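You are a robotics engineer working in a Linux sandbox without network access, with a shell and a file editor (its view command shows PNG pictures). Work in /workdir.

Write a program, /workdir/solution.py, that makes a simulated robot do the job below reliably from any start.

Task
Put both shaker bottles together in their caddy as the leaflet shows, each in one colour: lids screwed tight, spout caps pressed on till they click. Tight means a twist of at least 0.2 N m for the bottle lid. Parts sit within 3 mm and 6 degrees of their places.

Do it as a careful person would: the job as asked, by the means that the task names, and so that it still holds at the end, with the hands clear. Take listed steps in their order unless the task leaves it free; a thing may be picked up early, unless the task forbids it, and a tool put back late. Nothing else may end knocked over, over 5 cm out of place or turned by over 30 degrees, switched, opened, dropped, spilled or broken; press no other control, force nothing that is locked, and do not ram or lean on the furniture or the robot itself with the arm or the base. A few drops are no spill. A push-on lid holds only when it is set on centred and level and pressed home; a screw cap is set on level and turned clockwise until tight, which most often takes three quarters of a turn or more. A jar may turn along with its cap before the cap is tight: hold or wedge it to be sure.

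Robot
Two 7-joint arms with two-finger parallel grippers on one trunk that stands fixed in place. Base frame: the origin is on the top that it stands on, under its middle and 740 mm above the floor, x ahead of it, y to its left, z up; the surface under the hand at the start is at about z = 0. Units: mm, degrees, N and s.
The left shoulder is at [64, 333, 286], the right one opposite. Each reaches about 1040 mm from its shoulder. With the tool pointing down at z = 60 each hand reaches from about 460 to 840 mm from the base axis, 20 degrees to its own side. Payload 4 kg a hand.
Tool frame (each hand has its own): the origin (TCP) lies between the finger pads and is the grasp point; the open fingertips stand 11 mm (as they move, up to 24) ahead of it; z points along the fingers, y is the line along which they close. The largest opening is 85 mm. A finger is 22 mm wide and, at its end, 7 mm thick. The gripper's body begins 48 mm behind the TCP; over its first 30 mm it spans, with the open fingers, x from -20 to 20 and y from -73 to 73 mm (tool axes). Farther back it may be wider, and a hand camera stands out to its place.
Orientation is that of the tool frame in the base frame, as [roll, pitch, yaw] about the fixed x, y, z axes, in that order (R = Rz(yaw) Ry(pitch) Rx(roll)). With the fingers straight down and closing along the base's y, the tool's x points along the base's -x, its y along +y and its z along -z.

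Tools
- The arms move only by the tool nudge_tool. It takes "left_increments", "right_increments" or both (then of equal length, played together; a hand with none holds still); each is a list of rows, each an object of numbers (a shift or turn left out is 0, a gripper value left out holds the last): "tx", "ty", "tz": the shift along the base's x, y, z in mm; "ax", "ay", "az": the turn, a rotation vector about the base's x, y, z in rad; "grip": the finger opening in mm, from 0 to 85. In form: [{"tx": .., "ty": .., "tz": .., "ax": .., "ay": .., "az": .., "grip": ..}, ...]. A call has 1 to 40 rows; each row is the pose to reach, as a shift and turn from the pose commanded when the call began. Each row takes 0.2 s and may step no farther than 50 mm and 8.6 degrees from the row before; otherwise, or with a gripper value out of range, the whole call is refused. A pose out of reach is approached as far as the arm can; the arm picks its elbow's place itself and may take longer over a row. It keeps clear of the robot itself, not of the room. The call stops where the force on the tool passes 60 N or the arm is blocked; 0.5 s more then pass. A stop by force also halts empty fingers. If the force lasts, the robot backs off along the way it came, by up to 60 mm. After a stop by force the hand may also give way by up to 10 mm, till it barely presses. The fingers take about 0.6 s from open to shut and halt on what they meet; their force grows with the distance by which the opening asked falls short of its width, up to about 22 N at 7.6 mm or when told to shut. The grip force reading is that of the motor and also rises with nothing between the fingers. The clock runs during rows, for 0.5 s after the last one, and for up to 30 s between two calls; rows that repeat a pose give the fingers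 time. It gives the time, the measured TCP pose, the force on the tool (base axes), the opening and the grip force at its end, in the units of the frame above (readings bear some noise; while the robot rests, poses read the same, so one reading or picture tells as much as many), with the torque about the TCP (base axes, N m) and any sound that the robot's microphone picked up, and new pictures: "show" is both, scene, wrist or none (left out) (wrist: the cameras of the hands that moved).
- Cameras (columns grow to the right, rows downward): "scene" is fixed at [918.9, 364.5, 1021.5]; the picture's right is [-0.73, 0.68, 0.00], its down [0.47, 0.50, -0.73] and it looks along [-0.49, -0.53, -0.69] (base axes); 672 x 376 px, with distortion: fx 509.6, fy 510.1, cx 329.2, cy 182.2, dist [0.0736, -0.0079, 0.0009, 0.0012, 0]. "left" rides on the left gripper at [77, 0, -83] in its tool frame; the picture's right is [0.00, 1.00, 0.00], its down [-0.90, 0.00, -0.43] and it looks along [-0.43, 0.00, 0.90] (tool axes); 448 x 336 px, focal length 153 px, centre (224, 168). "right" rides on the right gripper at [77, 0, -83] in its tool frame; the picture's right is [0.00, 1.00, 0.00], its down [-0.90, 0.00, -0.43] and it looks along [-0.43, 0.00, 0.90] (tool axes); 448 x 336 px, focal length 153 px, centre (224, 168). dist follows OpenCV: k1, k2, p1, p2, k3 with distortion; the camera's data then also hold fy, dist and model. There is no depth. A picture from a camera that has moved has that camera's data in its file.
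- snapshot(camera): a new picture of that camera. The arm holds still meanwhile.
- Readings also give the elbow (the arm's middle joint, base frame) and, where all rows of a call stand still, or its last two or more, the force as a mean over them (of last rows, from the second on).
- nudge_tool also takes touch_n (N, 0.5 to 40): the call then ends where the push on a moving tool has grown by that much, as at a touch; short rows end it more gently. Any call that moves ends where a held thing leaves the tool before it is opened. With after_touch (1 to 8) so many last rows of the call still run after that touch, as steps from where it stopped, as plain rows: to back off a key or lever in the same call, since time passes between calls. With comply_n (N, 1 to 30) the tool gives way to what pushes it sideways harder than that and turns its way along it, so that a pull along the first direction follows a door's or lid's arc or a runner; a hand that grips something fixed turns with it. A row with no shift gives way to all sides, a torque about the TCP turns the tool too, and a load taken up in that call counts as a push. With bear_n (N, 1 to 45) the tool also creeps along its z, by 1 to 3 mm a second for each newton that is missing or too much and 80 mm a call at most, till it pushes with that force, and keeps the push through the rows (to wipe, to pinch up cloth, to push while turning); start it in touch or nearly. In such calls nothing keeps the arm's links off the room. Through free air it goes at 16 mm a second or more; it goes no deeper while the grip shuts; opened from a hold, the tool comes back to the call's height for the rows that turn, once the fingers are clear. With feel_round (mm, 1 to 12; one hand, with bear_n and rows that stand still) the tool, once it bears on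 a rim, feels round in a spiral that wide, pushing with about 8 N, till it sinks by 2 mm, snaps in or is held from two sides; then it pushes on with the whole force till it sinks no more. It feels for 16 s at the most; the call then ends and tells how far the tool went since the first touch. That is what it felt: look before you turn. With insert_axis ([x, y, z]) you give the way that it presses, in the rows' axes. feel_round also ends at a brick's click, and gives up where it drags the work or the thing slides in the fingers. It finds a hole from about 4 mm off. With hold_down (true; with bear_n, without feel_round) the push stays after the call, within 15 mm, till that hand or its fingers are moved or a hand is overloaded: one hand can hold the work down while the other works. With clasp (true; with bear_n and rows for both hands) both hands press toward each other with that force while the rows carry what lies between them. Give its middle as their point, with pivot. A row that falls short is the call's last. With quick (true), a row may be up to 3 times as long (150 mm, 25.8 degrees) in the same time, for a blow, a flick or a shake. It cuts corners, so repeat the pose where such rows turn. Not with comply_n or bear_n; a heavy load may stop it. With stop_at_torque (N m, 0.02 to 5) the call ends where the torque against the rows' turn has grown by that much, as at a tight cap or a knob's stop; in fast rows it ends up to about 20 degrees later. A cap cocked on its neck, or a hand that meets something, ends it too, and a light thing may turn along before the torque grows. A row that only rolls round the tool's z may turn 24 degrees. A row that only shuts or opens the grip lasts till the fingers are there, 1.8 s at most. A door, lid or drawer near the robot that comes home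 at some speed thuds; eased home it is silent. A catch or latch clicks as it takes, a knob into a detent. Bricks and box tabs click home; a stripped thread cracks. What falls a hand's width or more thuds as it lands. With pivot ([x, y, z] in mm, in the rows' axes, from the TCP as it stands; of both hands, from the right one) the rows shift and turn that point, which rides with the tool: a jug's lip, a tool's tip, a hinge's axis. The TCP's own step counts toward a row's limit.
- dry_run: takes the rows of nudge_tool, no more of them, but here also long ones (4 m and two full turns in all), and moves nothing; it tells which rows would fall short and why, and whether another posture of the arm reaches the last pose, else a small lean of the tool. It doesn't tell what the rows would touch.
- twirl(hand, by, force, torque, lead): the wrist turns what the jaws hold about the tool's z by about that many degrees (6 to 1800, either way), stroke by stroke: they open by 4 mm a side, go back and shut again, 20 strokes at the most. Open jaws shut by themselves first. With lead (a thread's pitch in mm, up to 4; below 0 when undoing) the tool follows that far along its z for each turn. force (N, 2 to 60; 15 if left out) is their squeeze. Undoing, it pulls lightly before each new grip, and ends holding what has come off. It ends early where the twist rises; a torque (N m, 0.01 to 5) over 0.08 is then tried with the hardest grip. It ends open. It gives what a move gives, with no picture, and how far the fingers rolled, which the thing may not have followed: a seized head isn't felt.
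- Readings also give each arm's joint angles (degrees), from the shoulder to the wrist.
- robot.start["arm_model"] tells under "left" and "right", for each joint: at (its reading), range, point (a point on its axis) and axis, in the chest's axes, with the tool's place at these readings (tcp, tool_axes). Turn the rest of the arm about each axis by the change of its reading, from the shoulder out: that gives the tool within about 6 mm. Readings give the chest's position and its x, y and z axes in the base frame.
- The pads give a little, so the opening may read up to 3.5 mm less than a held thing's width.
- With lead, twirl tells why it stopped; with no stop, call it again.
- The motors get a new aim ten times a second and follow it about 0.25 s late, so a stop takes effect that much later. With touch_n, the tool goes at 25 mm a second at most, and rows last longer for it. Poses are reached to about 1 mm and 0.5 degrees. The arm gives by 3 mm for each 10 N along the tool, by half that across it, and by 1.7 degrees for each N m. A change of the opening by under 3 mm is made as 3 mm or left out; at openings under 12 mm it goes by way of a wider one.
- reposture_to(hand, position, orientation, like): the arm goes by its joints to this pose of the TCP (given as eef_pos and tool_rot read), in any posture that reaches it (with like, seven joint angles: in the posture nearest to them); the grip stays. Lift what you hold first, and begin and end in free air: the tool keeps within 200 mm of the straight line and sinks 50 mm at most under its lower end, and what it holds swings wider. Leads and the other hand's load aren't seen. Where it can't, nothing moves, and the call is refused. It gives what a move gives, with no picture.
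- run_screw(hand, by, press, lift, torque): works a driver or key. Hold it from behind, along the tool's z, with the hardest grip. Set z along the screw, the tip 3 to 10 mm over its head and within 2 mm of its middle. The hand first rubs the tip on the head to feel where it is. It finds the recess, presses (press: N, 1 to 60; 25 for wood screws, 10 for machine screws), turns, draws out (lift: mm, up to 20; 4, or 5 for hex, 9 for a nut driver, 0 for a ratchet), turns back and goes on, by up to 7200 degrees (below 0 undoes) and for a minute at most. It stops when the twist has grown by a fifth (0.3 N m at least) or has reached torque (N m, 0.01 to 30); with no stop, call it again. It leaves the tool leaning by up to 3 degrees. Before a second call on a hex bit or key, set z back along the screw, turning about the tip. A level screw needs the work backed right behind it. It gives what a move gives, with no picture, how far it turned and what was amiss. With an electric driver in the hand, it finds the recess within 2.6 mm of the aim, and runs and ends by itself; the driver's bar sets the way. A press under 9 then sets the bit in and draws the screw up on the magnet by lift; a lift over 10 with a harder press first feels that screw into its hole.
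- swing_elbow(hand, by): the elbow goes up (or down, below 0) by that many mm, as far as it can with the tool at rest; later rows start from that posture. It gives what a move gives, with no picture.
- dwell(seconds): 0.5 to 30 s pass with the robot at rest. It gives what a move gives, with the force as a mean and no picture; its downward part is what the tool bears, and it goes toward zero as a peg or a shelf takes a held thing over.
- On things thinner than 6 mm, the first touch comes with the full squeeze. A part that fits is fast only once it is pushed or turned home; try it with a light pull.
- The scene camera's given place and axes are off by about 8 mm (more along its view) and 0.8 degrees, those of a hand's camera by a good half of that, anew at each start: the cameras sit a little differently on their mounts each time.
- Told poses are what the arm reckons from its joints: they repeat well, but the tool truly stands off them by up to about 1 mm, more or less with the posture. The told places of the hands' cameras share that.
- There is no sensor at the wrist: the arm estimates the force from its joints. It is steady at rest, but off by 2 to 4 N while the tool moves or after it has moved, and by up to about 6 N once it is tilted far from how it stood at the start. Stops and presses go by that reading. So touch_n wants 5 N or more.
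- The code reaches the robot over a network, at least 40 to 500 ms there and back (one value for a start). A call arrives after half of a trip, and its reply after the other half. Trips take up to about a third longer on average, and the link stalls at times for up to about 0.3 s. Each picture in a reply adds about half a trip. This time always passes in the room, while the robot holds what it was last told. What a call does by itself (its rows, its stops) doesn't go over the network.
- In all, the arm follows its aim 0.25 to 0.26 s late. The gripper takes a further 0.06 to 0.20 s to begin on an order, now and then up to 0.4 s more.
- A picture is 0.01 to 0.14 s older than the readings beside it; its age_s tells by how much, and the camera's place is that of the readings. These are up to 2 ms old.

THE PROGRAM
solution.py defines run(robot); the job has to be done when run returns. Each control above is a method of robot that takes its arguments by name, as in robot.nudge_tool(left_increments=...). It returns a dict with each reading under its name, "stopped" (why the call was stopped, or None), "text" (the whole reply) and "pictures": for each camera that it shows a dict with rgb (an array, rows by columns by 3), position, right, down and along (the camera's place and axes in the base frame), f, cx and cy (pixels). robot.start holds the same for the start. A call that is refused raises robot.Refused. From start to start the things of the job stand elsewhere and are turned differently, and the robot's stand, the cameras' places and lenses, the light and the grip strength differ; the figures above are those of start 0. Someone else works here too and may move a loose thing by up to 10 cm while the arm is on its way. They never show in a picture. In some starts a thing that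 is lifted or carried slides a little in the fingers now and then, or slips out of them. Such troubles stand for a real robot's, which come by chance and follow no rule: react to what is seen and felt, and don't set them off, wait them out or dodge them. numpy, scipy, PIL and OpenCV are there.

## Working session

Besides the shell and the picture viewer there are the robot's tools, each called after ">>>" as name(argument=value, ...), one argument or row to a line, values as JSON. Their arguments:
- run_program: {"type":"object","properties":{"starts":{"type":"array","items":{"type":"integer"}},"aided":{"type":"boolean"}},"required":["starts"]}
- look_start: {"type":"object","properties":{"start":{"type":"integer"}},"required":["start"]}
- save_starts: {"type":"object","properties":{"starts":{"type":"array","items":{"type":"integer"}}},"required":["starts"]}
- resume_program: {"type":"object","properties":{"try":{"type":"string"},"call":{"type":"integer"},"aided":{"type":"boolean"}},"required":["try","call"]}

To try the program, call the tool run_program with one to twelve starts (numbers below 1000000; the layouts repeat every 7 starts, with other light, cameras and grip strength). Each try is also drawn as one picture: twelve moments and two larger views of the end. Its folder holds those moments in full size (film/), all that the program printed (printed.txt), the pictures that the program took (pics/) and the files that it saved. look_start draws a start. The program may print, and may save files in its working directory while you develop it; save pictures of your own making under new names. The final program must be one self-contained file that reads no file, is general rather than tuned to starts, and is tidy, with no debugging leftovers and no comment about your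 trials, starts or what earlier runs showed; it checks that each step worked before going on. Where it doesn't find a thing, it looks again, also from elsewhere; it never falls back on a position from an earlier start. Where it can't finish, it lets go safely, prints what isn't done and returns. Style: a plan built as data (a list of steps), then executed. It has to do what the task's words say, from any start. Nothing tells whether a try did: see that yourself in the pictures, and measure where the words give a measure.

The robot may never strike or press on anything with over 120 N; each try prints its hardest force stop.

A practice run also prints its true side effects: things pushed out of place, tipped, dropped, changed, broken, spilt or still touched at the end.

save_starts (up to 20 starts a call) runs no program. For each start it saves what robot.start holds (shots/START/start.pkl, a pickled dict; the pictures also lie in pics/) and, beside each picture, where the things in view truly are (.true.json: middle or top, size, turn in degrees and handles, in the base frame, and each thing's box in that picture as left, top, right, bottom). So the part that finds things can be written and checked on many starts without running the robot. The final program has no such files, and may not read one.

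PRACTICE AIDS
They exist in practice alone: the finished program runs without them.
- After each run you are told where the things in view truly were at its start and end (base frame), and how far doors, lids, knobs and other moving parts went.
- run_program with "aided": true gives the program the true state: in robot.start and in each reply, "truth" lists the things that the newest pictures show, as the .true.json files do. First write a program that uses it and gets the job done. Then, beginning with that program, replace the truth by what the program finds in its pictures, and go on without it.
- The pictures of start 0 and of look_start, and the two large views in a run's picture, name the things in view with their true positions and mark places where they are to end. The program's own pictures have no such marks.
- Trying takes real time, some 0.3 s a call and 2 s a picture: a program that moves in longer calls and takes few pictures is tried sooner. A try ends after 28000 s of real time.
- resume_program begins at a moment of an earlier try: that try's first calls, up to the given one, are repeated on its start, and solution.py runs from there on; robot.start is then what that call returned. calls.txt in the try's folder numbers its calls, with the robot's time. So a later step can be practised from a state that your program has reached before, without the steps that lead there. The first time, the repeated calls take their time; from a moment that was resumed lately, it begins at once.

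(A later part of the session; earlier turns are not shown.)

```bash
cd /workdir; cat src/c_sight.py
```

```text
# ---------------------------------------------------------------- fitting outlines to pictures

def sample(image, pixels):
    pixels = np.asarray(pixels, np.float32)
    grid = pixels.reshape(len(pixels), -1, 2)
    values = cv2.remap(image, grid, None, cv2.INTER_LINEAR, borderMode=cv2.BORDER_REPLICATE)
    return values.reshape(pixels.shape[:-1] + image.shape[2:])


def ramp(values, low, high):
    return np.clip((values - low) / (high - low), 0, 1)


class View:
    """A picture of a hand's camera; error is that camera's offset, turn and zoom from what is told of it."""

    def __init__(self, picture, error, posture, spheres):
        self.picture, self.error, self.posture = picture, error, posture
        self.axes = np.c_[picture["right"], picture["down"], picture["along"]]
        self.centre, self.focal = np.array([picture["cx"], picture["cy"]]) - 0.5, picture["f"]
        self.rgb = cv2.GaussianBlur(picture["rgb"].astype(np.float32), (0, 0), 0.6)
        red, green, blue = np.log(self.rgb + 12).transpose(2, 0, 1)
        # Wood, shadows and the colour of the light all lie along one warm-to-cool line; the parts lie off it.
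        glare = ramp(self.rgb[..., 0], 235, 255)
        off = green - blue - 1.6 * (red - green) - 0.25 * glare
        vivid = (off - np.median(off) - 0.1).clip(0) / 0.22
        self.tones = {"yellow": vivid * ramp(red - green + 0.06 * glare, -0.02, 0.06),
                      "teal": vivid * ramp(red - blue, 0.5, 0.35), "dark": -green, "grey": blue - red - green}
        self.robot_depth = np.full(red.shape, 1e4, np.float32)
        for *centre, radius in sorted(spheres, key=lambda sphere: -self.distance(sphere[:3])):
            if (centre - self.eye) @ self.axes[:, 2] > radius + 10:
                rim = centre + radius * RING[::4] @ frame_of(unit(centre - self.eye)).T
                self.fill(self.robot_depth, self.project(rim), self.distance(centre) - radius)

    @property
    def eye(self):
        return self.picture["position"] + self.axes @ self.error[:3]

    def distance(self, points):
        return np.linalg.norm(points - self.eye, axis=-1)

    def robot(self, distance):
        """The pixels in which the robot is nearer than this."""
        return np.uint8(self.robot_depth < distance)

    def project(self, points, error=None):
        error = self.error if error is None else error
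        local = ((points - self.picture["position"]) @ self.axes - error[:3]) @ turn(error[3:6], 1)
        return self.centre + self.focal * (1 + error[6] / 100) * local[..., :2] / local[..., 2:].clip(5)

    def on_level(self, pixel, height):
        """The point at this height that the pixel shows."""
        ray = self.axes @ turn(self.error[3:6], 1) @ np.r_[(pixel - self.centre) / self.focal, 1]
        return self.eye + ray * (height - self.eye[2]) / min(ray[2], -1e-3)

    @staticmethod
    def fill(mask, pixels, value=1):
        corners = cv2.convexHull((8 * pixels.clip(-2000, 2000)).astype(np.int32))
        cv2.fillConvexPoly(mask, corners, value, shift=3)

    def silhouette(self, things):
        mask = self.robot(0)
        for thing in things:
            for piece in thing.pieces:
                self.fill(mask, self.project(thing.placed(piece)))
        return mask

    def hue(self, thing, cover):
        """How well the thing's colour fills its outline without reaching beyond it, from 0 to 1."""
        own = self.silhouette([thing])
        within, around = own > cover, cv2.dilate(own, np.ones((9, 9))) > cv2.dilate(own, np.ones((3, 3))) | cover
        if not (thing.colour and within.any() and around.any()):
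            return 1.0
        if thing.kind == "ball":
            # The steel ball has no colour of its own, but a glint that outshines all round it.
            white, rim = self.rgb.min(axis=2) + 12, cv2.dilate(own, np.ones((3, 3))) > own
            return ramp(white[within].max() / np.percentile(white[rim], 90), 1.2, 1.7)
        if thing.plain:
            # A cap is evenly bright, whereas an open spout shows dark.
            return 1.0 if thing.kind == "grid" else ramp(np.divide(*np.percentile(self.rgb[within, 1], [10, 70])), 0.45, 0.7)
        tone = self.tones[thing.colour].clip(0, 1)
        return ramp(tone[within].mean() - tone[around].mean(), 0.2, 0.6) * self.way_round(thing)

    def way_round(self, part):
        """A bottle or cap has much the same outline either way round, but its open end is darker within than on the rim."""
        facing, on_end = unit(self.eye - part.middle) @ part.axis, abs(part.axis[2]) > 0.97
        if not (part.disturbed and abs(facing) > 0.45 and (part.kind == "cap" or part.kind == "bottle" and on_end)):
            return 1.0
        end, ring = part.top if facing > 0 else part.foot, part.radius * RING @ part.frame.T
        rim, within = (sample(self.rgb[..., 1], self.project(end + share * ring)) for share in (0.87, 0.6))
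        closed = ramp(np.percentile(within, 20) / (np.median(rim) + 1), *((0.87, 1.01) if on_end else (0.6, 0.76)))
        return 1 - 0.4 * abs(closed - ((facing > 0) == (part.kind == "cap")))

    def inside(self, pixels, margin=3):
        return ((pixels > margin) & (pixels < np.array(self.robot_depth.shape[::-1]) - 1 - margin)).all(axis=-1)

    def outline(self, thing, cover):
        """The visible outline: points in the thing's axes, normals in the picture, which lie on hollows, and its share."""
        facing = not thing.colour or unit(self.eye - thing.top) @ thing.axis > 0.8
        own, found, total = self.silhouette([thing]), [], 0
        for piece, hollow in [(piece, False) for piece in thing.pieces] + [(ring, True) for ring in thing.hollows if facing]:
            pixels = self.project(thing.placed(piece))
            loop = cv2.convexHull(pixels.astype(np.float32), returnPoints=False).ravel()
            sides = pixels[np.roll(loop, -1)] - pixels[loop]
            lengths = np.linalg.norm(sides, axis=1) + 1e-9
            run = np.r_[0, np.cumsum(lengths)]
            marks = np.linspace(0, run[-1], int(min(run[-1] / 1.5, 120)) + 1, endpoint=False)
            side = np.searchsorted(run, marks, "right") - 1
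            share = ((marks - run[side]) / lengths[side])[:, None]
            points = (1 - share) * piece[loop[side]] + share * piece[np.roll(loop, -1)[side]]
            normals = sides[side, ::-1] * [1, -1] / lengths[side, None]
            beside = self.project(thing.placed(points)) + 2 * normals
            outer = (hollow | ~self.inside(beside) | (sample(own, beside) == 0)) & (points[:, 2] > thing.buried)
            free = outer & self.inside(beside) & (sample(cover, beside) == 0)
            found.append((points[free], normals[free], np.full(free.sum(), hollow)))
            total += outer.sum()
        points, normals, hollow = map(np.concatenate, zip(*found))
        return points, normals, hollow, len(points) / max(total, 1)

    def edges(self, thing, cover, reach):
        """Look for the thing's outline within reach pixels of where it is thought to be."""
        points, normals, hollow, share = self.outline(thing, cover)
        if len(points) < 8:
            return Edges(self, thing, points[:0], normals[:0], normals[:0], 1, 0.0)
        pixels, steps = self.project(thing.placed(points)), np.arange(-2 * reach - 4, 2 * reach + 5) / 2
        across = pixels[:, None] + steps[:, None] * normals[:, None]
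        colours = sample(self.rgb, across)
        change = np.linalg.norm(colours[:, 2:] - colours[:, :-2], axis=2)
        tone = sample(self.tones[thing.tone], across).clip(None, 1 if thing.kind == "bottle" else 4)
        strength = np.where(hollow[:, None] | thing.plain,
                            ramp(change / (colours[:, 1:-1].mean(axis=2) + 20), 0.04, 0.22),
                            ramp(tone[:, :-2] - tone[:, 2:], 0.03, 0.4 if thing.colour else 0.15))
        steps, rows = steps[1:-1], np.arange(len(points))
        shifts = np.mgrid[-reach:reach + 0.1:0.5, -reach:reach + 0.1:0.5].reshape(2, -1)
        shifts = shifts[:, np.hypot(*shifts) <= reach]
        support = cv2.blur(strength, (3, 1))[rows[:, None], np.rint(2 * (normals @ shifts - steps[0])).astype(int)]
        expected = normals @ shifts[:, np.argmax(support.mean(axis=0) - 0.002 * np.hypot(*shifts))]
        likely = cv2.blur(strength, (3, 1)) * np.sqrt(change) * np.exp(-(steps - expected[:, None]) ** 2 / 4.5)
        peaks = (change[:, 1:-1] >= change[:, :-2]) & (change[:, 1:-1] > change[:, 2:])
        best = np.argmax(likely[:, 1:-1] * peaks, axis=1) + 1
        before, at, after = (change[rows, best + offset] for offset in (-1, 0, 1))
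        found = steps[best] + 0.25 * (after - before) / np.maximum(2 * at - before - after, 1e-3)
        good = peaks[rows, best - 1] & (likely[rows, best] > 0.5)
        return Edges(self, thing, points[good], normals[good], (pixels + found[:, None] * normals)[good],
                     len(points), share)


@dataclass
class Edges:
    """Outline points of a thing, and where one picture shows them."""
    view: View
    thing: Thing
    points: np.ndarray
    normals: np.ndarray
    pixels: np.ndarray
    sought: int
    share: float

    def misses(self, pose=None, error=None):
        foot, frame = pose or (self.thing.foot, self.thing.frame)
        return ((self.view.project(self.points @ frame.T + foot, error) - self.pixels) * self.normals).sum(axis=1)

    @property
    def quality(self):
        """The share of the outline that the picture shows where it should be."""
        return np.exp(-(self.misses() / 1.2) ** 2).sum() / self.sought


def moved(thing, change):
    """The thing's pose after a shift and a turn about its middle."""
    spin = turn(change[3:], 1)
    return thing.middle + change[:3] + spin @ (thing.foot - thing.middle), spin @ thing.frame


def solve(misses, size):
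    """The change that best removes the misses; each unknown is likely within 1, and stray edges count for little."""
    start, change = misses(np.zeros(size)), np.zeros(size)
    slopes = np.array([100 * (misses(step) - start) for step in np.eye(size) / 100])
    for scale in (3, 2, 1, 0.7, 0.5, 0.5, 0.5):
        weighted = slopes / (1 + ((start + change @ slopes) / scale) ** 2)
        change = np.linalg.solve(weighted @ slopes.T + np.eye(size), -weighted @ start)
    return change


def fit(thing, freedom, reach, *sights):
    """Move the thing onto its outline in each sight, a view and its cover; freedom holds likely changes of its pose."""
    origin = copy(thing)
    for span in (reach, 2, 1):
        found = [view.edges(thing, cover, span) for view, cover in sights]
        change = solve(lambda x: np.concatenate([edges.misses(moved(origin, x @ freedom)) for edges in found]), len(freedom))
        thing.foot, thing.frame = moved(origin, change @ freedom)
    return found[0]
```

```bash
cd /workdir; cat src/c_eyes.py
```

```text
# ---------------------------------------------------------------- finding things

MAP = np.moveaxis(np.mgrid[-350:750:3.0, -1100:1100:3.0, 0:1][..., 0], 0, -1)
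CAMERA_ERROR = np.array([2, 2, 3, 0.15, 0.15, 0.15, 0.1])
SEEN, PLAIN_SEEN = 0.33, {"ball": 0.2, "grid": 0.45, "cap": 0.2}


def enough(thing):
    """The least quality of a fit at which the thing counts as seen."""
    return PLAIN_SEEN[thing.kind] if thing.plain else SEEN


def peaks(scores, spacing, count):
    """The indices of the highest local peaks."""
    found = np.argwhere((scores >= cv2.dilate(scores, np.ones((spacing, spacing)))) & (scores > 0))
    return found[np.argsort(-scores[tuple(found.T)])[:count]]


def posed(thing, middle, frame):
    """A copy of the thing, posed with its middle here."""
    guess = copy(thing)
    guess.frame, guess.foot = frame, middle - thing.height / 2 * frame[:, 2]
    return guess


def holder_guesses(view, thing):
    """Where the rims of a tray or of the caddy match the edges on a map of the table."""
    level = MAP + thing.height * UP
    pixels = view.project(level)
    seen = view.inside(pixels) & (sample(view.robot_depth, pixels) > view.distance(level))
    slopes = np.gradient(cv2.GaussianBlur(sample(view.tones["dark"], pixels), (0, 0), 1.5))
    slopes = [slope * seen / (np.hypot(*slopes) + 0.03) for slope in slopes]
    yaws, scores = range(0, 180, 5), []
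    for yaw in yaws:
        shape = np.zeros((121, 121), np.float32)
        for index, piece in enumerate([*thing.pieces, *thing.hollows]):
            view.fill(shape, (piece @ turn(UP, yaw).T)[:, 1::-1] / 3 + 60, 3 if index else 1)
        rims = np.gradient(cv2.GaussianBlur(shape, (0, 0), 1))
        scores.append(sum(cv2.filter2D(slope, -1, rim) for slope, rim in zip(slopes, rims)))
    for spot in map(tuple, peaks(np.max(scores, axis=0), 15, 3)):
        yaw = yaws[np.argmax([score[spot] for score in scores])]
        for flip in (0, 180) if thing.hollows else (0,):
            yield posed(thing, MAP[spot] + thing.height / 2 * UP, turn(UP, yaw + flip))


def ball_guesses(view, ball, world, cover):
    """Where small bright spots without colour show."""
    white = view.rgb.min(axis=2)
    glints = np.max([cv2.GaussianBlur(white, (0, 0), size) - cv2.GaussianBlur(white, (0, 0), 3 * size)
                     for size in (1.5, 3)], axis=0)
    for pixel in peaks(glints * (cover == 0), 9, 25)[:, ::-1]:
        middle = view.on_level(pixel, world.floor(view.on_level(pixel, ball.radius)) + ball.radius)
        if view.distance(middle) < 600:
            yield posed(ball, middle, np.eye(3))


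def part_guesses(view, part, world, cover):
    """Poses in which the part fills a patch of its colour; one that was dropped may lie any way up."""
    def filling(patch, centre, tilt, height, yaw):
        aim = centre
        for _ in range(3):
            level = world.floor(view.on_level(aim, height + TRAY_FLOOR)) + height
            guess = posed(part, view.on_level(aim, level), turn(UP, yaw) @ turn([0, 1, 0], tilt))
            shown = np.uint8(view.silhouette([guess]) > cover)
            aim = aim + (centre - centroid(shown) if shown.any() else 0)
        return (shown & patch).sum() / (shown | patch).sum(), guess

    patches = cv2.morphologyEx(np.uint8(view.tones[part.colour] > 0.5), cv2.MORPH_CLOSE, np.ones((3, 3))) > cover
    for contour in cv2.findContours(np.uint8(patches), cv2.RETR_EXTERNAL, cv2.CHAIN_APPROX_SIMPLE)[0]:
        patch = np.uint8(cv2.drawContours(0 * cover, [contour], 0, 1, -1) > cover)
        for tilt, height in part.rests() if patch.sum() > 35 else ():
            if tilt == 0 or part.disturbed:
                fills = [filling(patch, centroid(patch), tilt, height, yaw) for yaw in range(0, 360, 15 if tilt % 180 else 360)]
                yield from (guess for share, guess in sorted(fills, key=lambda item: -item[0])[:4] if share > 0.55)


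def centroid(mask):
    moments = cv2.moments(mask, True)
    return np.array([moments["m10"], moments["m01"]]) / moments["m00"]


def freedom(thing, shift):
    """How a thing that rests on something may have moved, by about so many millimetres."""
    rows = np.diag([shift, shift, 0, 0, 0, shift / 2])
    if not thing.colour:
        return rows[[0, 1, 5]]
    if abs(thing.axis[2]) > 0.999 and not thing.disturbed or thing.kind == "ball":
        return rows[:2]
    return np.vstack([rows[:2], np.r_[UP, 0, 0, 0], np.c_[np.zeros((3, 3)), np.diag([1.5, 1.5, 8])]])


class Eyes:
    """Finds the things with the hands' cameras and keeps the world up to date."""

    def __init__(self, cell):
        self.cell, self.world = cell, cell.world
        self.errors = {side: np.zeros(7) for side in SIDES}

    def view(self, hand):
        picture = self.cell.robot.snapshot(camera=hand.side)["pictures"][hand.side]
        spheres = [np.vstack([item.posture.hand(item.opening), item.posture.links()[1:], item.arm.column()]) for item in self.cell.hands]
        return View(picture, self.errors[hand.side], hand.posture, np.vstack(spheres))

    def cover(self, view, thing):
        """The pixels in which the thing's outline can't be made out."""
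        def hides(part):
            if part.kind == "ball" or part.plain and part.kind == "grid" or part.name == thing.name:
                return False
            if thing.plain and thing.fitted and part.colour == thing.colour:
                return False
            return not thing.colour or part.colour == thing.colour or view.distance(part.middle) < view.distance(thing.middle)
        parts = [part for part in self.world.things() if part.colour and hides(part)]
        return view.robot(view.distance(thing.middle)) | view.silhouette(parts)

    def match(self, view, thing, shift, rows=None):
        """Fit the thing to the picture; returns how well it shows there, and how much of it can."""
        cover, reach = self.cover(view, thing), np.clip(1.5 * shift * view.focal / view.distance(thing.middle), 2, 16)
        edges = fit(thing, freedom(thing, shift) if rows is None else rows, int(reach), (view, cover))
        return edges.quality * view.hue(thing, cover), edges.share

    def guesses(self, view, thing, sought):
        if not thing.colour:
            return holder_guesses(view, thing)
        known = [part for part in self.world.things() if part.colour and part not in sought]
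        cover = view.robot(view.eye[2]) | view.silhouette(known)
        return (ball_guesses if thing.kind == "ball" else part_guesses)(view, thing, self.world, cover)

    def likelihood(self, thing, guess):
        """Parts start out on the trays, and things stay near to where they were."""
        if thing.foot is not None:
            return 1 - 0.65 * ramp(np.linalg.norm((guess.foot - thing.foot)[:2]), 150, 400)
        return 1.0 if not thing.colour or self.world.floor(guess.middle) else 0.5

    def find(self, things, views):
        """Place those of the things that the pictures agree on; returns the others."""
        rated, missing = [], list(things)
        for thing, view in product(things, views):
            for guess in self.guesses(view, thing, things):
                quality, share = self.match(view, guess, 8)
                if quality > enough(thing) and share > 0.5:
                    others = [self.match(other, copy(guess), 8) for other in views if other is not view]
                    qualities, shares = np.array([(quality, share), *others]).T
                    score = qualities @ shares ** 2 / (shares @ shares + 0.2)
                    rated.append((score * self.likelihood(thing, guess), thing, guess))
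        for score, thing, guess in sorted(rated, key=lambda item: -item[0]):
            rivals = [other for other in self.world.things() if other not in missing and bool(other.colour) == bool(thing.colour)]
            spacing = min([np.linalg.norm(other.middle - guess.middle) for other in rivals], default=np.inf)
            if thing in missing and score > enough(thing) and spacing > (25 if thing.colour else 110):
                note("found", thing, round(score, 2), guess.foot, guess.axis)
                thing.foot, thing.frame = guess.foot, guess.frame
                missing.remove(thing)
        return missing

    def calibrate(self, side, views):
        """Find the camera's true place on the hand from its fingertips and from near views of the same things."""
        def poses(x):
            changes = x[7:].reshape(-1, 3) @ np.diag([10, 10, 0, 0, 0, 1])[[0, 1, 5]]
            return [moved(thing, change) for (thing, _), change in zip(groups, changes)]

        def misses(x):
            seen = [edges.misses(pose, x[:7] * CAMERA_ERROR) * (0.3 if thing.kind == "bottle" else 1)
                    for pose, (thing, found) in zip(poses(x), groups) for edges in found]
            return np.concatenate(seen + 3 * [edges.misses(None, x[:7] * CAMERA_ERROR) for edges in tips])

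        for reach in (10, 2, 1):
            tips = [fit(Fingertips(view.posture), reach * np.eye(6)[:3], reach + 1, (view, view.robot(0))) for view in views]
            tips = [replace(edges, thing=Fingertips(edges.view.posture)) for edges in tips if edges.quality > 0.6]
            groups = []
            for thing in self.world.things():
                near = [view for view in views if view.distance(thing.middle) < 400 and not thing.plain]
                found = [fit(copy(thing), freedom(thing, reach), reach, (view, self.cover(view, thing))) for view in near]
                if found := [edges for edges in found if edges.quality > 0.5 and edges.share > 0.5]:
                    groups.append((thing, found))
            if not (tips or groups):
                raise Trouble(f"the {side} camera shows nothing to go by")
            change = solve(misses, 7 + 3 * len(groups))
            self.errors[side][:] = change[:7] * CAMERA_ERROR
            for (thing, _), pose in zip(groups, poses(change)):
                thing.foot, thing.frame = pose
        note("calibrated", side, self.errors[side].round(2).tolist(), len(tips), len(groups), np.median(abs(misses(change))).round(2))

    def views_from(self, hand, place, offset, yaws):
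        """Pictures with the tool at an offset from the place toward each yaw, where there is room for the hand."""
        for yaw in yaws:
            goal = hand.arm.inverse(place + offset * heading(yaw), attitude(yaw))
            if goal.slack() > 3 and hand.room(85, self.cell.rest(self.cell.other(hand)))(goal) > 15:
                self.cell.use(hand).travel(goal)
                yield self.view(hand)

    def views_of(self, hand, spot, height=260, rolls=(-45, 45)):
        """Pictures from above the spot."""
        return self.views_from(hand, np.r_[spot[:2], height], -25, hand.arm.outward(spot) + np.array(rolls))

    def views_round(self, hand, swings=(65, 0, -65)):
        """Pictures from high up, with the arm swung toward the other one by these angles."""
        yaws = hand.arm.sign * (np.array(swings) + self.cell.variation())
        return self.views_from(hand, np.r_[hand.arm.shoulder[:2], 330], 350, yaws)

    def survey(self):
        """Find all things, and calibrate both cameras on them."""
        world, views = self.world, []
        balls = [part for part in world.parts.values() if part.kind == "ball"]
        groups = [world.trays, [world.caddy], [part for part in world.parts.values() if part not in balls]]
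        for hand in self.cell.hands:
            hand.rise(max(340 - hand.place[2], 1))
            hand.grip(85)
        for hand in self.cell.hands[::-1]:
            if any(groups) or self.cell.failures:
                views += self.views_round(hand, (65, 0))
                self.find(groups[0], views)
                world.widen([tray.foot for tray in world.trays if tray.foot is not None], 300)
                views += self.views_round(hand, (-65,))
                groups = [self.find(group, views) for group in groups]
        for hand in self.cell.hands:
            spots = [thing.middle for thing in world.things() if not thing.colour]
            near = [view for spot in spots for view in self.views_of(hand, spot, 170, (-60, 60, 0))]
            self.calibrate(hand.side, near or [self.view(hand)])
            views += near
        if missing := [thing for group in (*groups, balls) for thing in self.find(group, views)]:
            raise Trouble("not found: " + ", ".join(map(str, missing)))
        for part in world.parts.values():
            part.foot[2] = world.floor(part.foot)

    def search(self, thing):
        """Look for a thing that is not where it was, first from nearby and then from all round."""
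        hands = sorted((hand for hand in self.cell.hands if not hand.load), key=lambda hand: np.linalg.norm(hand.place - thing.middle))
        tours = [self.views_of(hand, thing.middle) for hand in hands] + list(map(self.views_round, hands))
        thing.disturbed = bool(thing.colour)
        for views in map(list, tours):
            for view in views:
                self.review(view, [thing])
            if not self.find([thing], views):
                if thing.colour:
                    self.settle(thing, views)
                return True
        return False

    def settle(self, part, views):
        """Tell whether a part that was found anew rests on another thing, or stands plumb on the floor."""
        def quality(guess):
            return np.mean([view.edges(guess, cover, 1).quality for view, cover in sights])

        raised, sights = copy(part), [(view, self.cover(view, part)) for view in views]
        for reach in (5, 3, 2):
            fit(raised, np.diag([5, 5, 10, 6, 6, 6]), reach, *sights)
        middle = np.r_[part.middle[:2], self.world.floor(part.middle) + part.height / 2]
        if raised.middle[2] > part.middle[2] + 7 and quality(raised) > quality(part) + 0.1:
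            part.foot, part.frame = raised.foot, raised.frame
        elif abs(part.axis[2]) > 0.996 and abs(part.middle[2] - middle[2]) < 2.5:
            plumb = posed(part, middle, turn([1, 0, 0], 0 if part.upright else 180))
            part.foot, part.frame, part.disturbed = plumb.foot, plumb.frame, False

    def review(self, view, apart_from):
        """Find anew the loose things that the picture should show well and does not."""
        moved_away = []
        for thing in self.world.things():
            loaded = thing is self.world.caddy and any(map(self.world.stack, BOTTLE_RADIUS))
            held = any(hand.load and hand.load[0] is thing for hand in self.cell.hands)
            if not (thing in apart_from or thing.fitted or loaded or held) and view.distance(thing.middle) < 330:
                guess = copy(thing)
                quality, share = self.match(view, guess, 5)
                if share > 0.8 and quality < enough(thing):
                    note("doubt", thing, round(quality, 2), round(share, 2))
                    moved_away.append(thing)
                elif share > 0.8 and np.linalg.norm(guess.foot - thing.foot) > 4:
                    thing.foot, thing.frame = guess.foot, guess.frame
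        self.find(moved_away, [view])

    def look(self, hand, thing, view):
        """Measure the thing, and what the hand holds, in the hand's picture; tells whether the thing shows."""
        if hand.load:
            self.measure_load(hand, view)
        guess, turned = copy(thing), posed(thing, thing.middle, thing.frame * [1, -1, -1])
        quality, _ = self.match(view, guess, 4)
        if thing.disturbed and (rival := self.match(view, turned, 4)[0]) > quality + 0.09:
            quality, guess = rival, turned
        note("look", thing, round(quality, 2), round(_, 2), guess.foot - thing.foot)
        self.review(view, [thing])
        if quality < enough(thing):
            return not thing.fitted and not self.find([thing], [view])
        if not thing.fitted:
            thing.foot, thing.frame = guess.foot, guess.frame
        elif not thing.plain:
            shift = guess.foot - thing.foot
            for part in self.world.stack(thing.colour):
                part.foot = part.foot + shift
        return True

    def measure_load(self, hand, view):
        """See how the held part lies in the fingers; it may have slid down or swung."""
        part, foot, axis = hand.load
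        part.foot, part.frame = hand.place + hand.axes @ foot, frame_of(hand.axes @ axis)
        across, jaws = unit(np.cross(hand.axes[:, 1], UP)), hand.axes[:, 1]
        fits = []
        for slide, swing in ((0.4, 0.3), (5, {"bottle": 3, "grid": 2}.get(part.kind, 0.7))):
            rows = np.array([np.r_[across, 0, 0, 0], np.r_[0.7 * jaws, 0, 0, 0], np.r_[slide * UP, 0, 0, 0], np.r_[0, 0, 0, swing * jaws]])
            for drop in (0, 8) if slide > 1 else (0,):
                guess = posed(part, part.middle - drop * UP, part.frame)
                fits.append((self.match(view, guess, slide + 2, rows)[0], guess))
        note("load", part, [(round(q, 2), (hand.axes.T @ (g.foot - part.foot)).round(1).tolist(), round(np.degrees(np.cross(part.axis, g.axis) @ jaws), 1)) for q, g in fits])
        quality, guess = max([(fits[0][0] + 0.15, fits[0][1]), *fits[1:]], key=lambda item: item[0])
        if quality > SEEN:
            part.foot, part.frame = guess.foot, guess.frame
            hand.load = part, hand.axes.T @ (part.foot - hand.place), hand.axes.T @ part.axis
        elif not part.plain:
            raise Trouble(f"the {part} lies askew in the fingers")

    def height(self, hand, part):
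        """The height of the part's foot as this hand's camera sees it from the side, or None."""
        guess = copy(part)
        quality, _ = self.match(self.view(hand), guess, 4, np.diag([1.5, 1.5, 4, 0, 0, 0])[:3])
        note("height", round(quality, 2), round(_, 2), guess.foot.round(2).tolist())
        return guess.foot[2] if quality > SEEN else None
```

```bash
cd /workdir; cat src/d_motion.py src/dev.py
```

```text
# ---------------------------------------------------------------- moving

def between(start, end, step):
    """Postures on the straight way of the joints, the last one included."""
    count = int(abs(end.joints - start.joints).max() / step) + 1
    return [start.arm.forward(joints) for joints in np.linspace(start.joints, end.joints, count + 1)[1:-1]] + [end]


def route(here, goal, room, detours=150):
    """Postures that lead clear to the goal: straight up, across by the joints, straight down."""
    def lifts(posture):
        found, least = [], min(room(posture) - 2, 4)
        for lift in range(0, 300, 25):
            raised = posture.shifted(lift * UP) if lift else posture
            distance = room(raised)
            if lift and (raised.slack() < min(0, posture.slack()) or distance < least):
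                break
            if distance > 5:
                found.append((lift ** 2 + 3000 * max(15 - distance, 0), raised, min(distance - 2, 14)))
        return found

    def clear(start, end, need):
        count = int(abs(end.joints - start.joints).max() / 3) + 2
        steps = np.linspace(start.joints, end.joints, count + 1)[1:-1]
        return all(room(here.arm.forward(joints)) > need for first in (2, 0, 3, 1) for joints in steps[first::4])

    ends = sorted(product(lifts(here), lifts(goal)), key=lambda pair: pair[0][0] + pair[1][0])
    for (_, start, first), (_, end, last) in ends:
        if clear(start, end, min(first, last)):
            return [start, end]
    chance = np.random.default_rng(0)
    for _ in range(detours if ends else 0):
        (_, start, first), (_, end, last) = ends[chance.integers(len(ends))]
        share = chance.uniform(0.2, 0.8, 7)
        via = here.arm.forward(share * start.joints + (1 - share) * end.joints + chance.normal(0, 15, 7))
        if via.slack() > 0 and via.place[2] < 550 and room(via) > 20 and clear(start, via, first) and clear(via, end, last):
            return [start, via, end]
    return None


class Hand:
    """One arm and its gripper: readings, straight moves and planned ways."""

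    def __init__(self, cell, side):
        self.cell, self.side, self.arm = cell, side, cell.arms[side]
        self.load, self.parked = None, False

    def reading(self, name):
        return np.array(self.cell.state[f"{self.side}_{name}"], float)

    @property
    def place(self):
        return self.reading("eef_pos")

    @property
    def axes(self):
        return Rotation.from_euler("xyz", self.reading("tool_rot"), degrees=True).as_matrix()

    @property
    def opening(self):
        return float(self.reading("gripper_width"))

    @property
    def posture(self):
        return replace(self.arm.forward(self.reading("joint angles")), place=self.place, axes=self.axes)

    def play(self, poses, grip=None, **options):
        """Play poses as rows; returns why the motion stopped early, or None."""
        self.parked = False
        for first in range(0, len(poses), 40):
            rows = []
            for place, axes in poses[first:first + 40]:
                row = dict(zip(("tx", "ty", "tz", "ax", "ay", "az"),
                               np.r_[place - self.place, rotvec(axes @ self.axes.T)].tolist()))
                rows.append(row if grip is None else dict(row, grip=float(grip)))
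            stopped = self.cell.call("nudge_tool", **{f"{self.side}_increments": rows}, **options)
            if self.load and ("left the tool" in (stopped or "") or self.opening < 3):
                part, self.load = self.load[0], None
                part.foot, part.frame, part.disturbed = np.r_[self.place[:2], TRAY_FLOOR], np.eye(3), True
                raise Trouble(f"the {part} has slipped out of the fingers")
            if stopped:
                return stopped
        return None

    def line(self, *goals, step=25.0, swing=6.0):
        """Poses from here through the goals, each a place and tool axes."""
        poses = [(self.place, self.axes)]
        for place, axes in goals:
            start, frame = poses[-1]
            spin = rotvec(axes @ frame.T)
            count = max(np.linalg.norm(place - start) / step, np.degrees(np.linalg.norm(spin)) / swing)
            for share in np.linspace(0, 1, int(count) + 2)[1:]:
                poses.append((start + share * (place - start), cv2.Rodrigues(share * spin)[0] @ frame))
        return poses[1:]

    def move(self, place, axes=None, step=25.0, grip=None, within=4.0):
        """Go straight through free air and make sure of having arrived."""
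        axes = self.axes if axes is None else axes
        for _ in range(3):
            poses = self.line((place, axes), step=step)
            stopped = self.play(poses + poses[-1:], grip)
            if stopped:
                raise Trouble(f"the {self.side} arm was stopped: {stopped}")
            if np.linalg.norm(self.place - place) < within:
                return
        if np.linalg.norm(self.place - place) > 4:
            raise Trouble(f"the {self.side} arm falls short")

    def feel(self, shift, force=7.0, step=3.0):
        """Go slowly by this shift until something is touched; returns the way that is left."""
        goal, axes = self.place + shift, self.axes
        for _ in range(4):
            before = self.place
            stopped = self.play(self.line((goal, axes), step=step), touch_n=force)
            if not stopped or (self.place - before) @ unit(shift) < 1:
                break
        return (goal - self.place) @ unit(shift)

    def grip(self, opening):
        self.play([(self.place, self.axes)] * 2, float(np.clip(opening, 0, 85)))
        return self.opening

    def release(self, by):
        part, self.load = self.load[0], None
        self.grip(part.width + by)

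    def rise(self, by, step=20.0):
        self.move(self.place + by * UP, step=step)

    def spheres(self, posture, opening):
        """The hand and the rims of what it carries."""
        spheres = [posture.hand(opening)]
        if self.load:
            part, foot, axis = self.load
            ring = np.array([heading(angle) for angle in range(0, 360, 45)]) @ frame_of(axis).T
            for height in np.linspace(0, part.height, 3):
                points = (foot + height * axis + part.radius * ring) @ posture.axes.T + posture.place
                spheres.append(np.c_[points, np.full(8, 2.0)])
        return np.vstack(spheres)

    def room(self, opening, other=None, without=()):
        """A function that gives a posture's least distance to the things and the other arm."""
        things = self.cell.world.room([*without, *(self.load or ())[:1]])
        other = other or self.cell.other(self).posture
        others = other.hand(70), other.links()

        def distance(posture):
            hand, links = self.spheres(posture, opening), posture.links()
            return min(things(np.vstack([hand, links[:7]])), apart((hand, links), others))
        return distance

    def travel(self, goal):
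        """Go to a posture along a clear way."""
        room = self.room(self.opening)
        if not (stops := route(self.posture, goal, room)):
            # The arm picks its elbow's place itself, and may have let it sink toward something.
            self.cell.call("swing_elbow", hand=self.side, by=150)
            if not (stops := route(self.posture, goal, room)):
                raise Trouble(f"no clear way for the {self.side} arm")
        self.follow(stops)
        self.move(goal.place, goal.axes)

    def follow(self, stops):
        if np.linalg.norm(stops[0].place - self.place) > 1:
            self.move(stops[0].place, step=20)
        for start, end in zip(stops, stops[1:]):
            change = abs(end.joints - start.joints)
            if self.load or change.max() < 20:
                goals = [(item.place, item.axes) for item in between(start, end, 4)]
                stopped = self.play(self.line(*goals, step=30, swing=8))
            else:
                hops = between(start, end, 55 * change.max() / max(change[:4].max(), 1))
                stopped = next(filter(None, map(self.reposture, hops)), None)
            if stopped:
                raise Trouble(f"the {self.side} arm was stopped: {stopped}")

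    def reposture(self, goal):
        self.parked = False
        orientation = Rotation.from_matrix(goal.axes).as_euler("xyz", degrees=True)
        try:
            return self.cell.call("reposture_to", hand=self.side, position=goal.place.tolist(),
                                  orientation=orientation.tolist(), like=goal.joints.tolist())
        except self.cell.robot.Refused:
            return self.play(self.line((goal.place, goal.axes)))

    def park(self):
        if not self.parked:
            self.travel(self.cell.rest(self))
            self.parked = True


class Cell:
    """The robot with its latest readings, and what it knows of the table."""

    def __init__(self, robot):
        self.robot, self.state, self.heard = robot, robot.start, ""
        self.arms = {side: Arm(robot.start, side) for side in SIDES}
        self.world = World(self.arms)
        self.hands = [Hand(self, side) for side in SIDES]
        self.world.widen([hand.place for hand in self.hands], 120)
        self.eyes, self.failures, self.chance = Eyes(self), 0, np.random.default_rng(0)

    def call(self, name, **arguments):
        self.state = getattr(self.robot, name)(**arguments)
        self.heard += str(self.state.get("heard") or "")
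        return self.state["stopped"]

    def variation(self):
        """A chance cost that makes a new try go another way than those that failed."""
        return self.chance.uniform(0, 4 * self.failures)

    def other(self, hand):
        return self.hands[hand is self.hands[0]]

    def rest(self, hand):
        """A high posture out of the way: to the arm's own side if the work stands before it."""
        arm, caddy = hand.arm, self.world.caddy
        aside = caddy.foot is not None and np.linalg.norm((caddy.middle - arm.shoulder)[:2]) < 450
        postures = (arm.inverse(np.r_[arm.shoulder[:2], 340] + 380 * heading(yaw), attitude(yaw))
                    for yaw in arm.sign * aside * np.array([-85, -55, -25, 0]))
        return next(posture for posture in postures if self.world.within(posture.hand(85)) > 15)

    def use(self, hand):
        self.other(hand).park()
        return hand


import pickle, time, io, zlib, base64, traceback
np.set_printoptions(precision=1, suppress=True, linewidth=200)
_log = open('log.txt', 'w'); _shots = []; _t0 = time.time()
def note(*a): print('%6.1f' % _cell[0].state['t'] if _cell else '', '#%d' % _n[0], *a, file=_log, flush=True)
_cell = []; _n = [0]; _truth = [None]
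_NAMES = {'bottle': 'shaker bottle', 'ball': 'mixing ball', 'grid': 'strainer grid', 'lid': 'bottle lid', 'cap': 'spout cap', 'caddy': 'bottle caddy'}
def _versus(thing):
    ts = [t for t in _truth[0] or [] if 'size' in t and t['name'] == _NAMES.get(thing.kind)]
    if not ts: return ''
    t = min(ts, key=lambda t: np.linalg.norm(t['centre'] - thing.middle))
    return '%s err %s tilt %s/%.1f' % (thing, (thing.middle - t['centre']).round(1), t['tilt'] if thing.kind != 'ball' else '', np.degrees(np.arccos(np.clip(thing.axis[2], -1, 1)))) + (' yaw %.1f' % wrap(thing.yaw - t['yaw']) if thing.kind == 'caddy' else '')
class _Robot:
    def __init__(self, robot): self._r = robot
    def __getattr__(self, n): return getattr(self._r, n)
    def snapshot(self, camera):
        r = self._r.snapshot(camera=camera); cell = _cell[0]; _n[0] += 1; _truth[0] = r.get('truth')
        hands = {h.side: dict(place=h.place, axes=h.axes, opening=h.opening, joints=h.reading('joint angles'), load=h.load and (h.load[0].kind, h.load[0].colour, h.load[1], h.load[2])) for h in cell.hands}
        P = dict(r['pictures'][camera]); P['rgb'] = cv2.imencode('.png', P['rgb'])[1]
        world = {t.name: (t.foot.copy(), t.frame.copy(), t.fitted, t.disturbed) for t in cell.world.things()}
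        _shots.append(dict(side=camera, tag=[f.name for f in traceback.extract_stack()[-5:-2]], picture=P, truth=r.get('truth'), hands=hands, t=cell.state['t'], call=_n[0], world=world, errors={k: v.copy() for k, v in cell.eyes.errors.items()}))
        if r.get('heard'): note('HEARD in snapshot', r.get('heard'))
        return r
def dump():
    pickle.dump(_shots, open('shots.pkl', 'wb')); note('real time', round(time.time()-_t0), 'cpu', round(time.process_time()))
_call = Cell.call
def _logged(self, name, **k):
    s = _call(self, name, **k); _n[0] += 1
    side = k.get('hand') or ('left' if 'left_increments' in k else 'right'); L = self.state
    opts = {a: b for a, b in k.items() if a in ('touch_n', 'bear_n', 'stop_at_torque', 'feel_round')}
    extra = [l for l in L['text'].split('\n') if l and not l.startswith(('left_', 'right_', 'left joints', 'right joints', 'chest', 't:', 'stopped in'))]
    note('   .', name[:3], side[0], len(k.get(side+'_increments', [])), L[side+'_eef_pos'], np.round(yaw_and_tilt(Rotation.from_euler('xyz', L[side+'_tool_rot'], degrees=True).as_matrix())), 'F', L[side+'_contact_force'], 'w', L[side+'_gripper_width'], 'q', np.round(L[side+'_joint angles']).astype(int), opts or '', (s or '')[:110], str(extra)[:200] if extra else '')
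    return s
Cell.call = _logged
_look, _height = Eyes.look, Eyes.height
def _looked(self, hand, thing, view):
    r = _look(self, hand, thing, view)
    note('LOOK', r, _versus(thing), '| HELD ' + _versus(hand.load[0]) if hand.load else '')
    return r
def _heighted(self, hand, part):
    r = _height(self, hand, part)
    ts = [t for t in _truth[0] or [] if t['name'] == 'bottle lid' and np.linalg.norm(t['centre'] - part.middle) < 30]
    if ts: note('TRUE lid', round(ts[0]['centre'][2] - part.height / 2, 2), 'yaw', ts[0]['yaw'], 'tilt', ts[0]['tilt'])
    return r
_search = Eyes.search
def _searched(self, thing):
    r = _search(self, thing); note('SEARCH', r, _versus(thing), thing.foot, thing.axis.round(2).tolist(), thing.disturbed)
    return r
Eyes.look, Eyes.height, Eyes.search = _looked, _heighted, _searched

RESUME = None; SPOIL = {}; SKIP = (); DROP = ()
_follow = Hand.follow; _dropped = set()
def _dropping(self, stops):
    part = self.load and self.load[0]
    if part and part.kind in DROP and part.name not in _dropped and part.upright:
        _dropped.add(part.name)
        share = np.random.default_rng(int(self.cell.state['t'] * 10)).uniform(0, 1)
        if np.linalg.norm(stops[0].place - self.place) > 1: self.move(stops[0].place, step=20)
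        goals = [(i.place, i.axes) for a, b in zip(stops, stops[1:]) for i in between(a, b, 4)]
        self.play(self.line(*goals[:max(int(share * len(goals)), 1)], step=30, swing=8))
        note('DROP', part, round(share, 2), self.place); self.grip(part.width + 15); self.grip(0)
    _follow(self, stops)
Hand.follow = _dropping
_ORDER = [(k, c) for k in ('bottle', 'ball', 'grid', 'lid', 'cap') for c in BOTTLE_RADIUS]
def checkpoint(cell, skill, parts):
    index = 1 + _ORDER.index((parts[0].kind, parts[0].colour)) if parts else 0 if skill is survey else 11
    note('STEP', index, skill.__name__, *parts)
    if cell.failures: return
    class P(pickle.Pickler):
        def persistent_id(self, o):
            if o is cell.robot: return 'robot'
            if o is cell.state: return 'state'
            if isinstance(o, type) and globals().get(o.__name__) is o and o.__module__ == __name__: return o.__name__
    f = io.BytesIO(); P(f).dump((cell, index, _n[0])); open('step%02d.bin' % index, 'wb').write(f.getvalue())
    if index in SPOIL: _spoil(cell, parts[0], *SPOIL.pop(index))
def _spoil(cell, part, t1, t2):
    global grasps, resting_tilts
    keep = grasps, resting_tilts
    grasps = lambda cell, part: [(w[0] + abs(t - t1), h, w[2], w[3]) for h in cell.hands for t in (t1, t1 * 0.7, t1 * 0.4, 0) for w in stances(h, partial(grasp_place, part, part.foot), t, openings_for(part), 110, [part])]
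    resting_tilts = lambda part, axis: [t2, t2 * 0.85, t2 * 0.7, t2 * 0.5]
    try:
        note('SPOIL', part); set_down(cell, fetch(cell, part)); note('SPOILT')
    finally: grasps, resting_tilts = keep
def begin(robot):
    if RESUME is None: return Cell(robot), 0
    class U(pickle.Unpickler):
        def persistent_load(self, n): return robot if n == 'robot' else robot.start if n == 'state' else globals()[n]
    cell, index, _n[0] = U(io.BytesIO(zlib.decompress(base64.b64decode(RESUME)))).load()
    return cell, index
def run(robot):
    cell, first = begin(_Robot(robot)); _cell[:] = [cell]
    try:
        for index, (name, skill, kind) in enumerate(PLAN):
            if index < (first + 1) // 2 or kind in SKIP: continue
            if 'finish' in SKIP and kind: skill = install
            if carry_out(cell, skill, kind):
                print('NOT DONE', name); note('NOT DONE'); break
        else: print('DONE')
    except Exception:
        note(traceback.format_exc()); print(traceback.format_exc())
    finally:
        dump()
```

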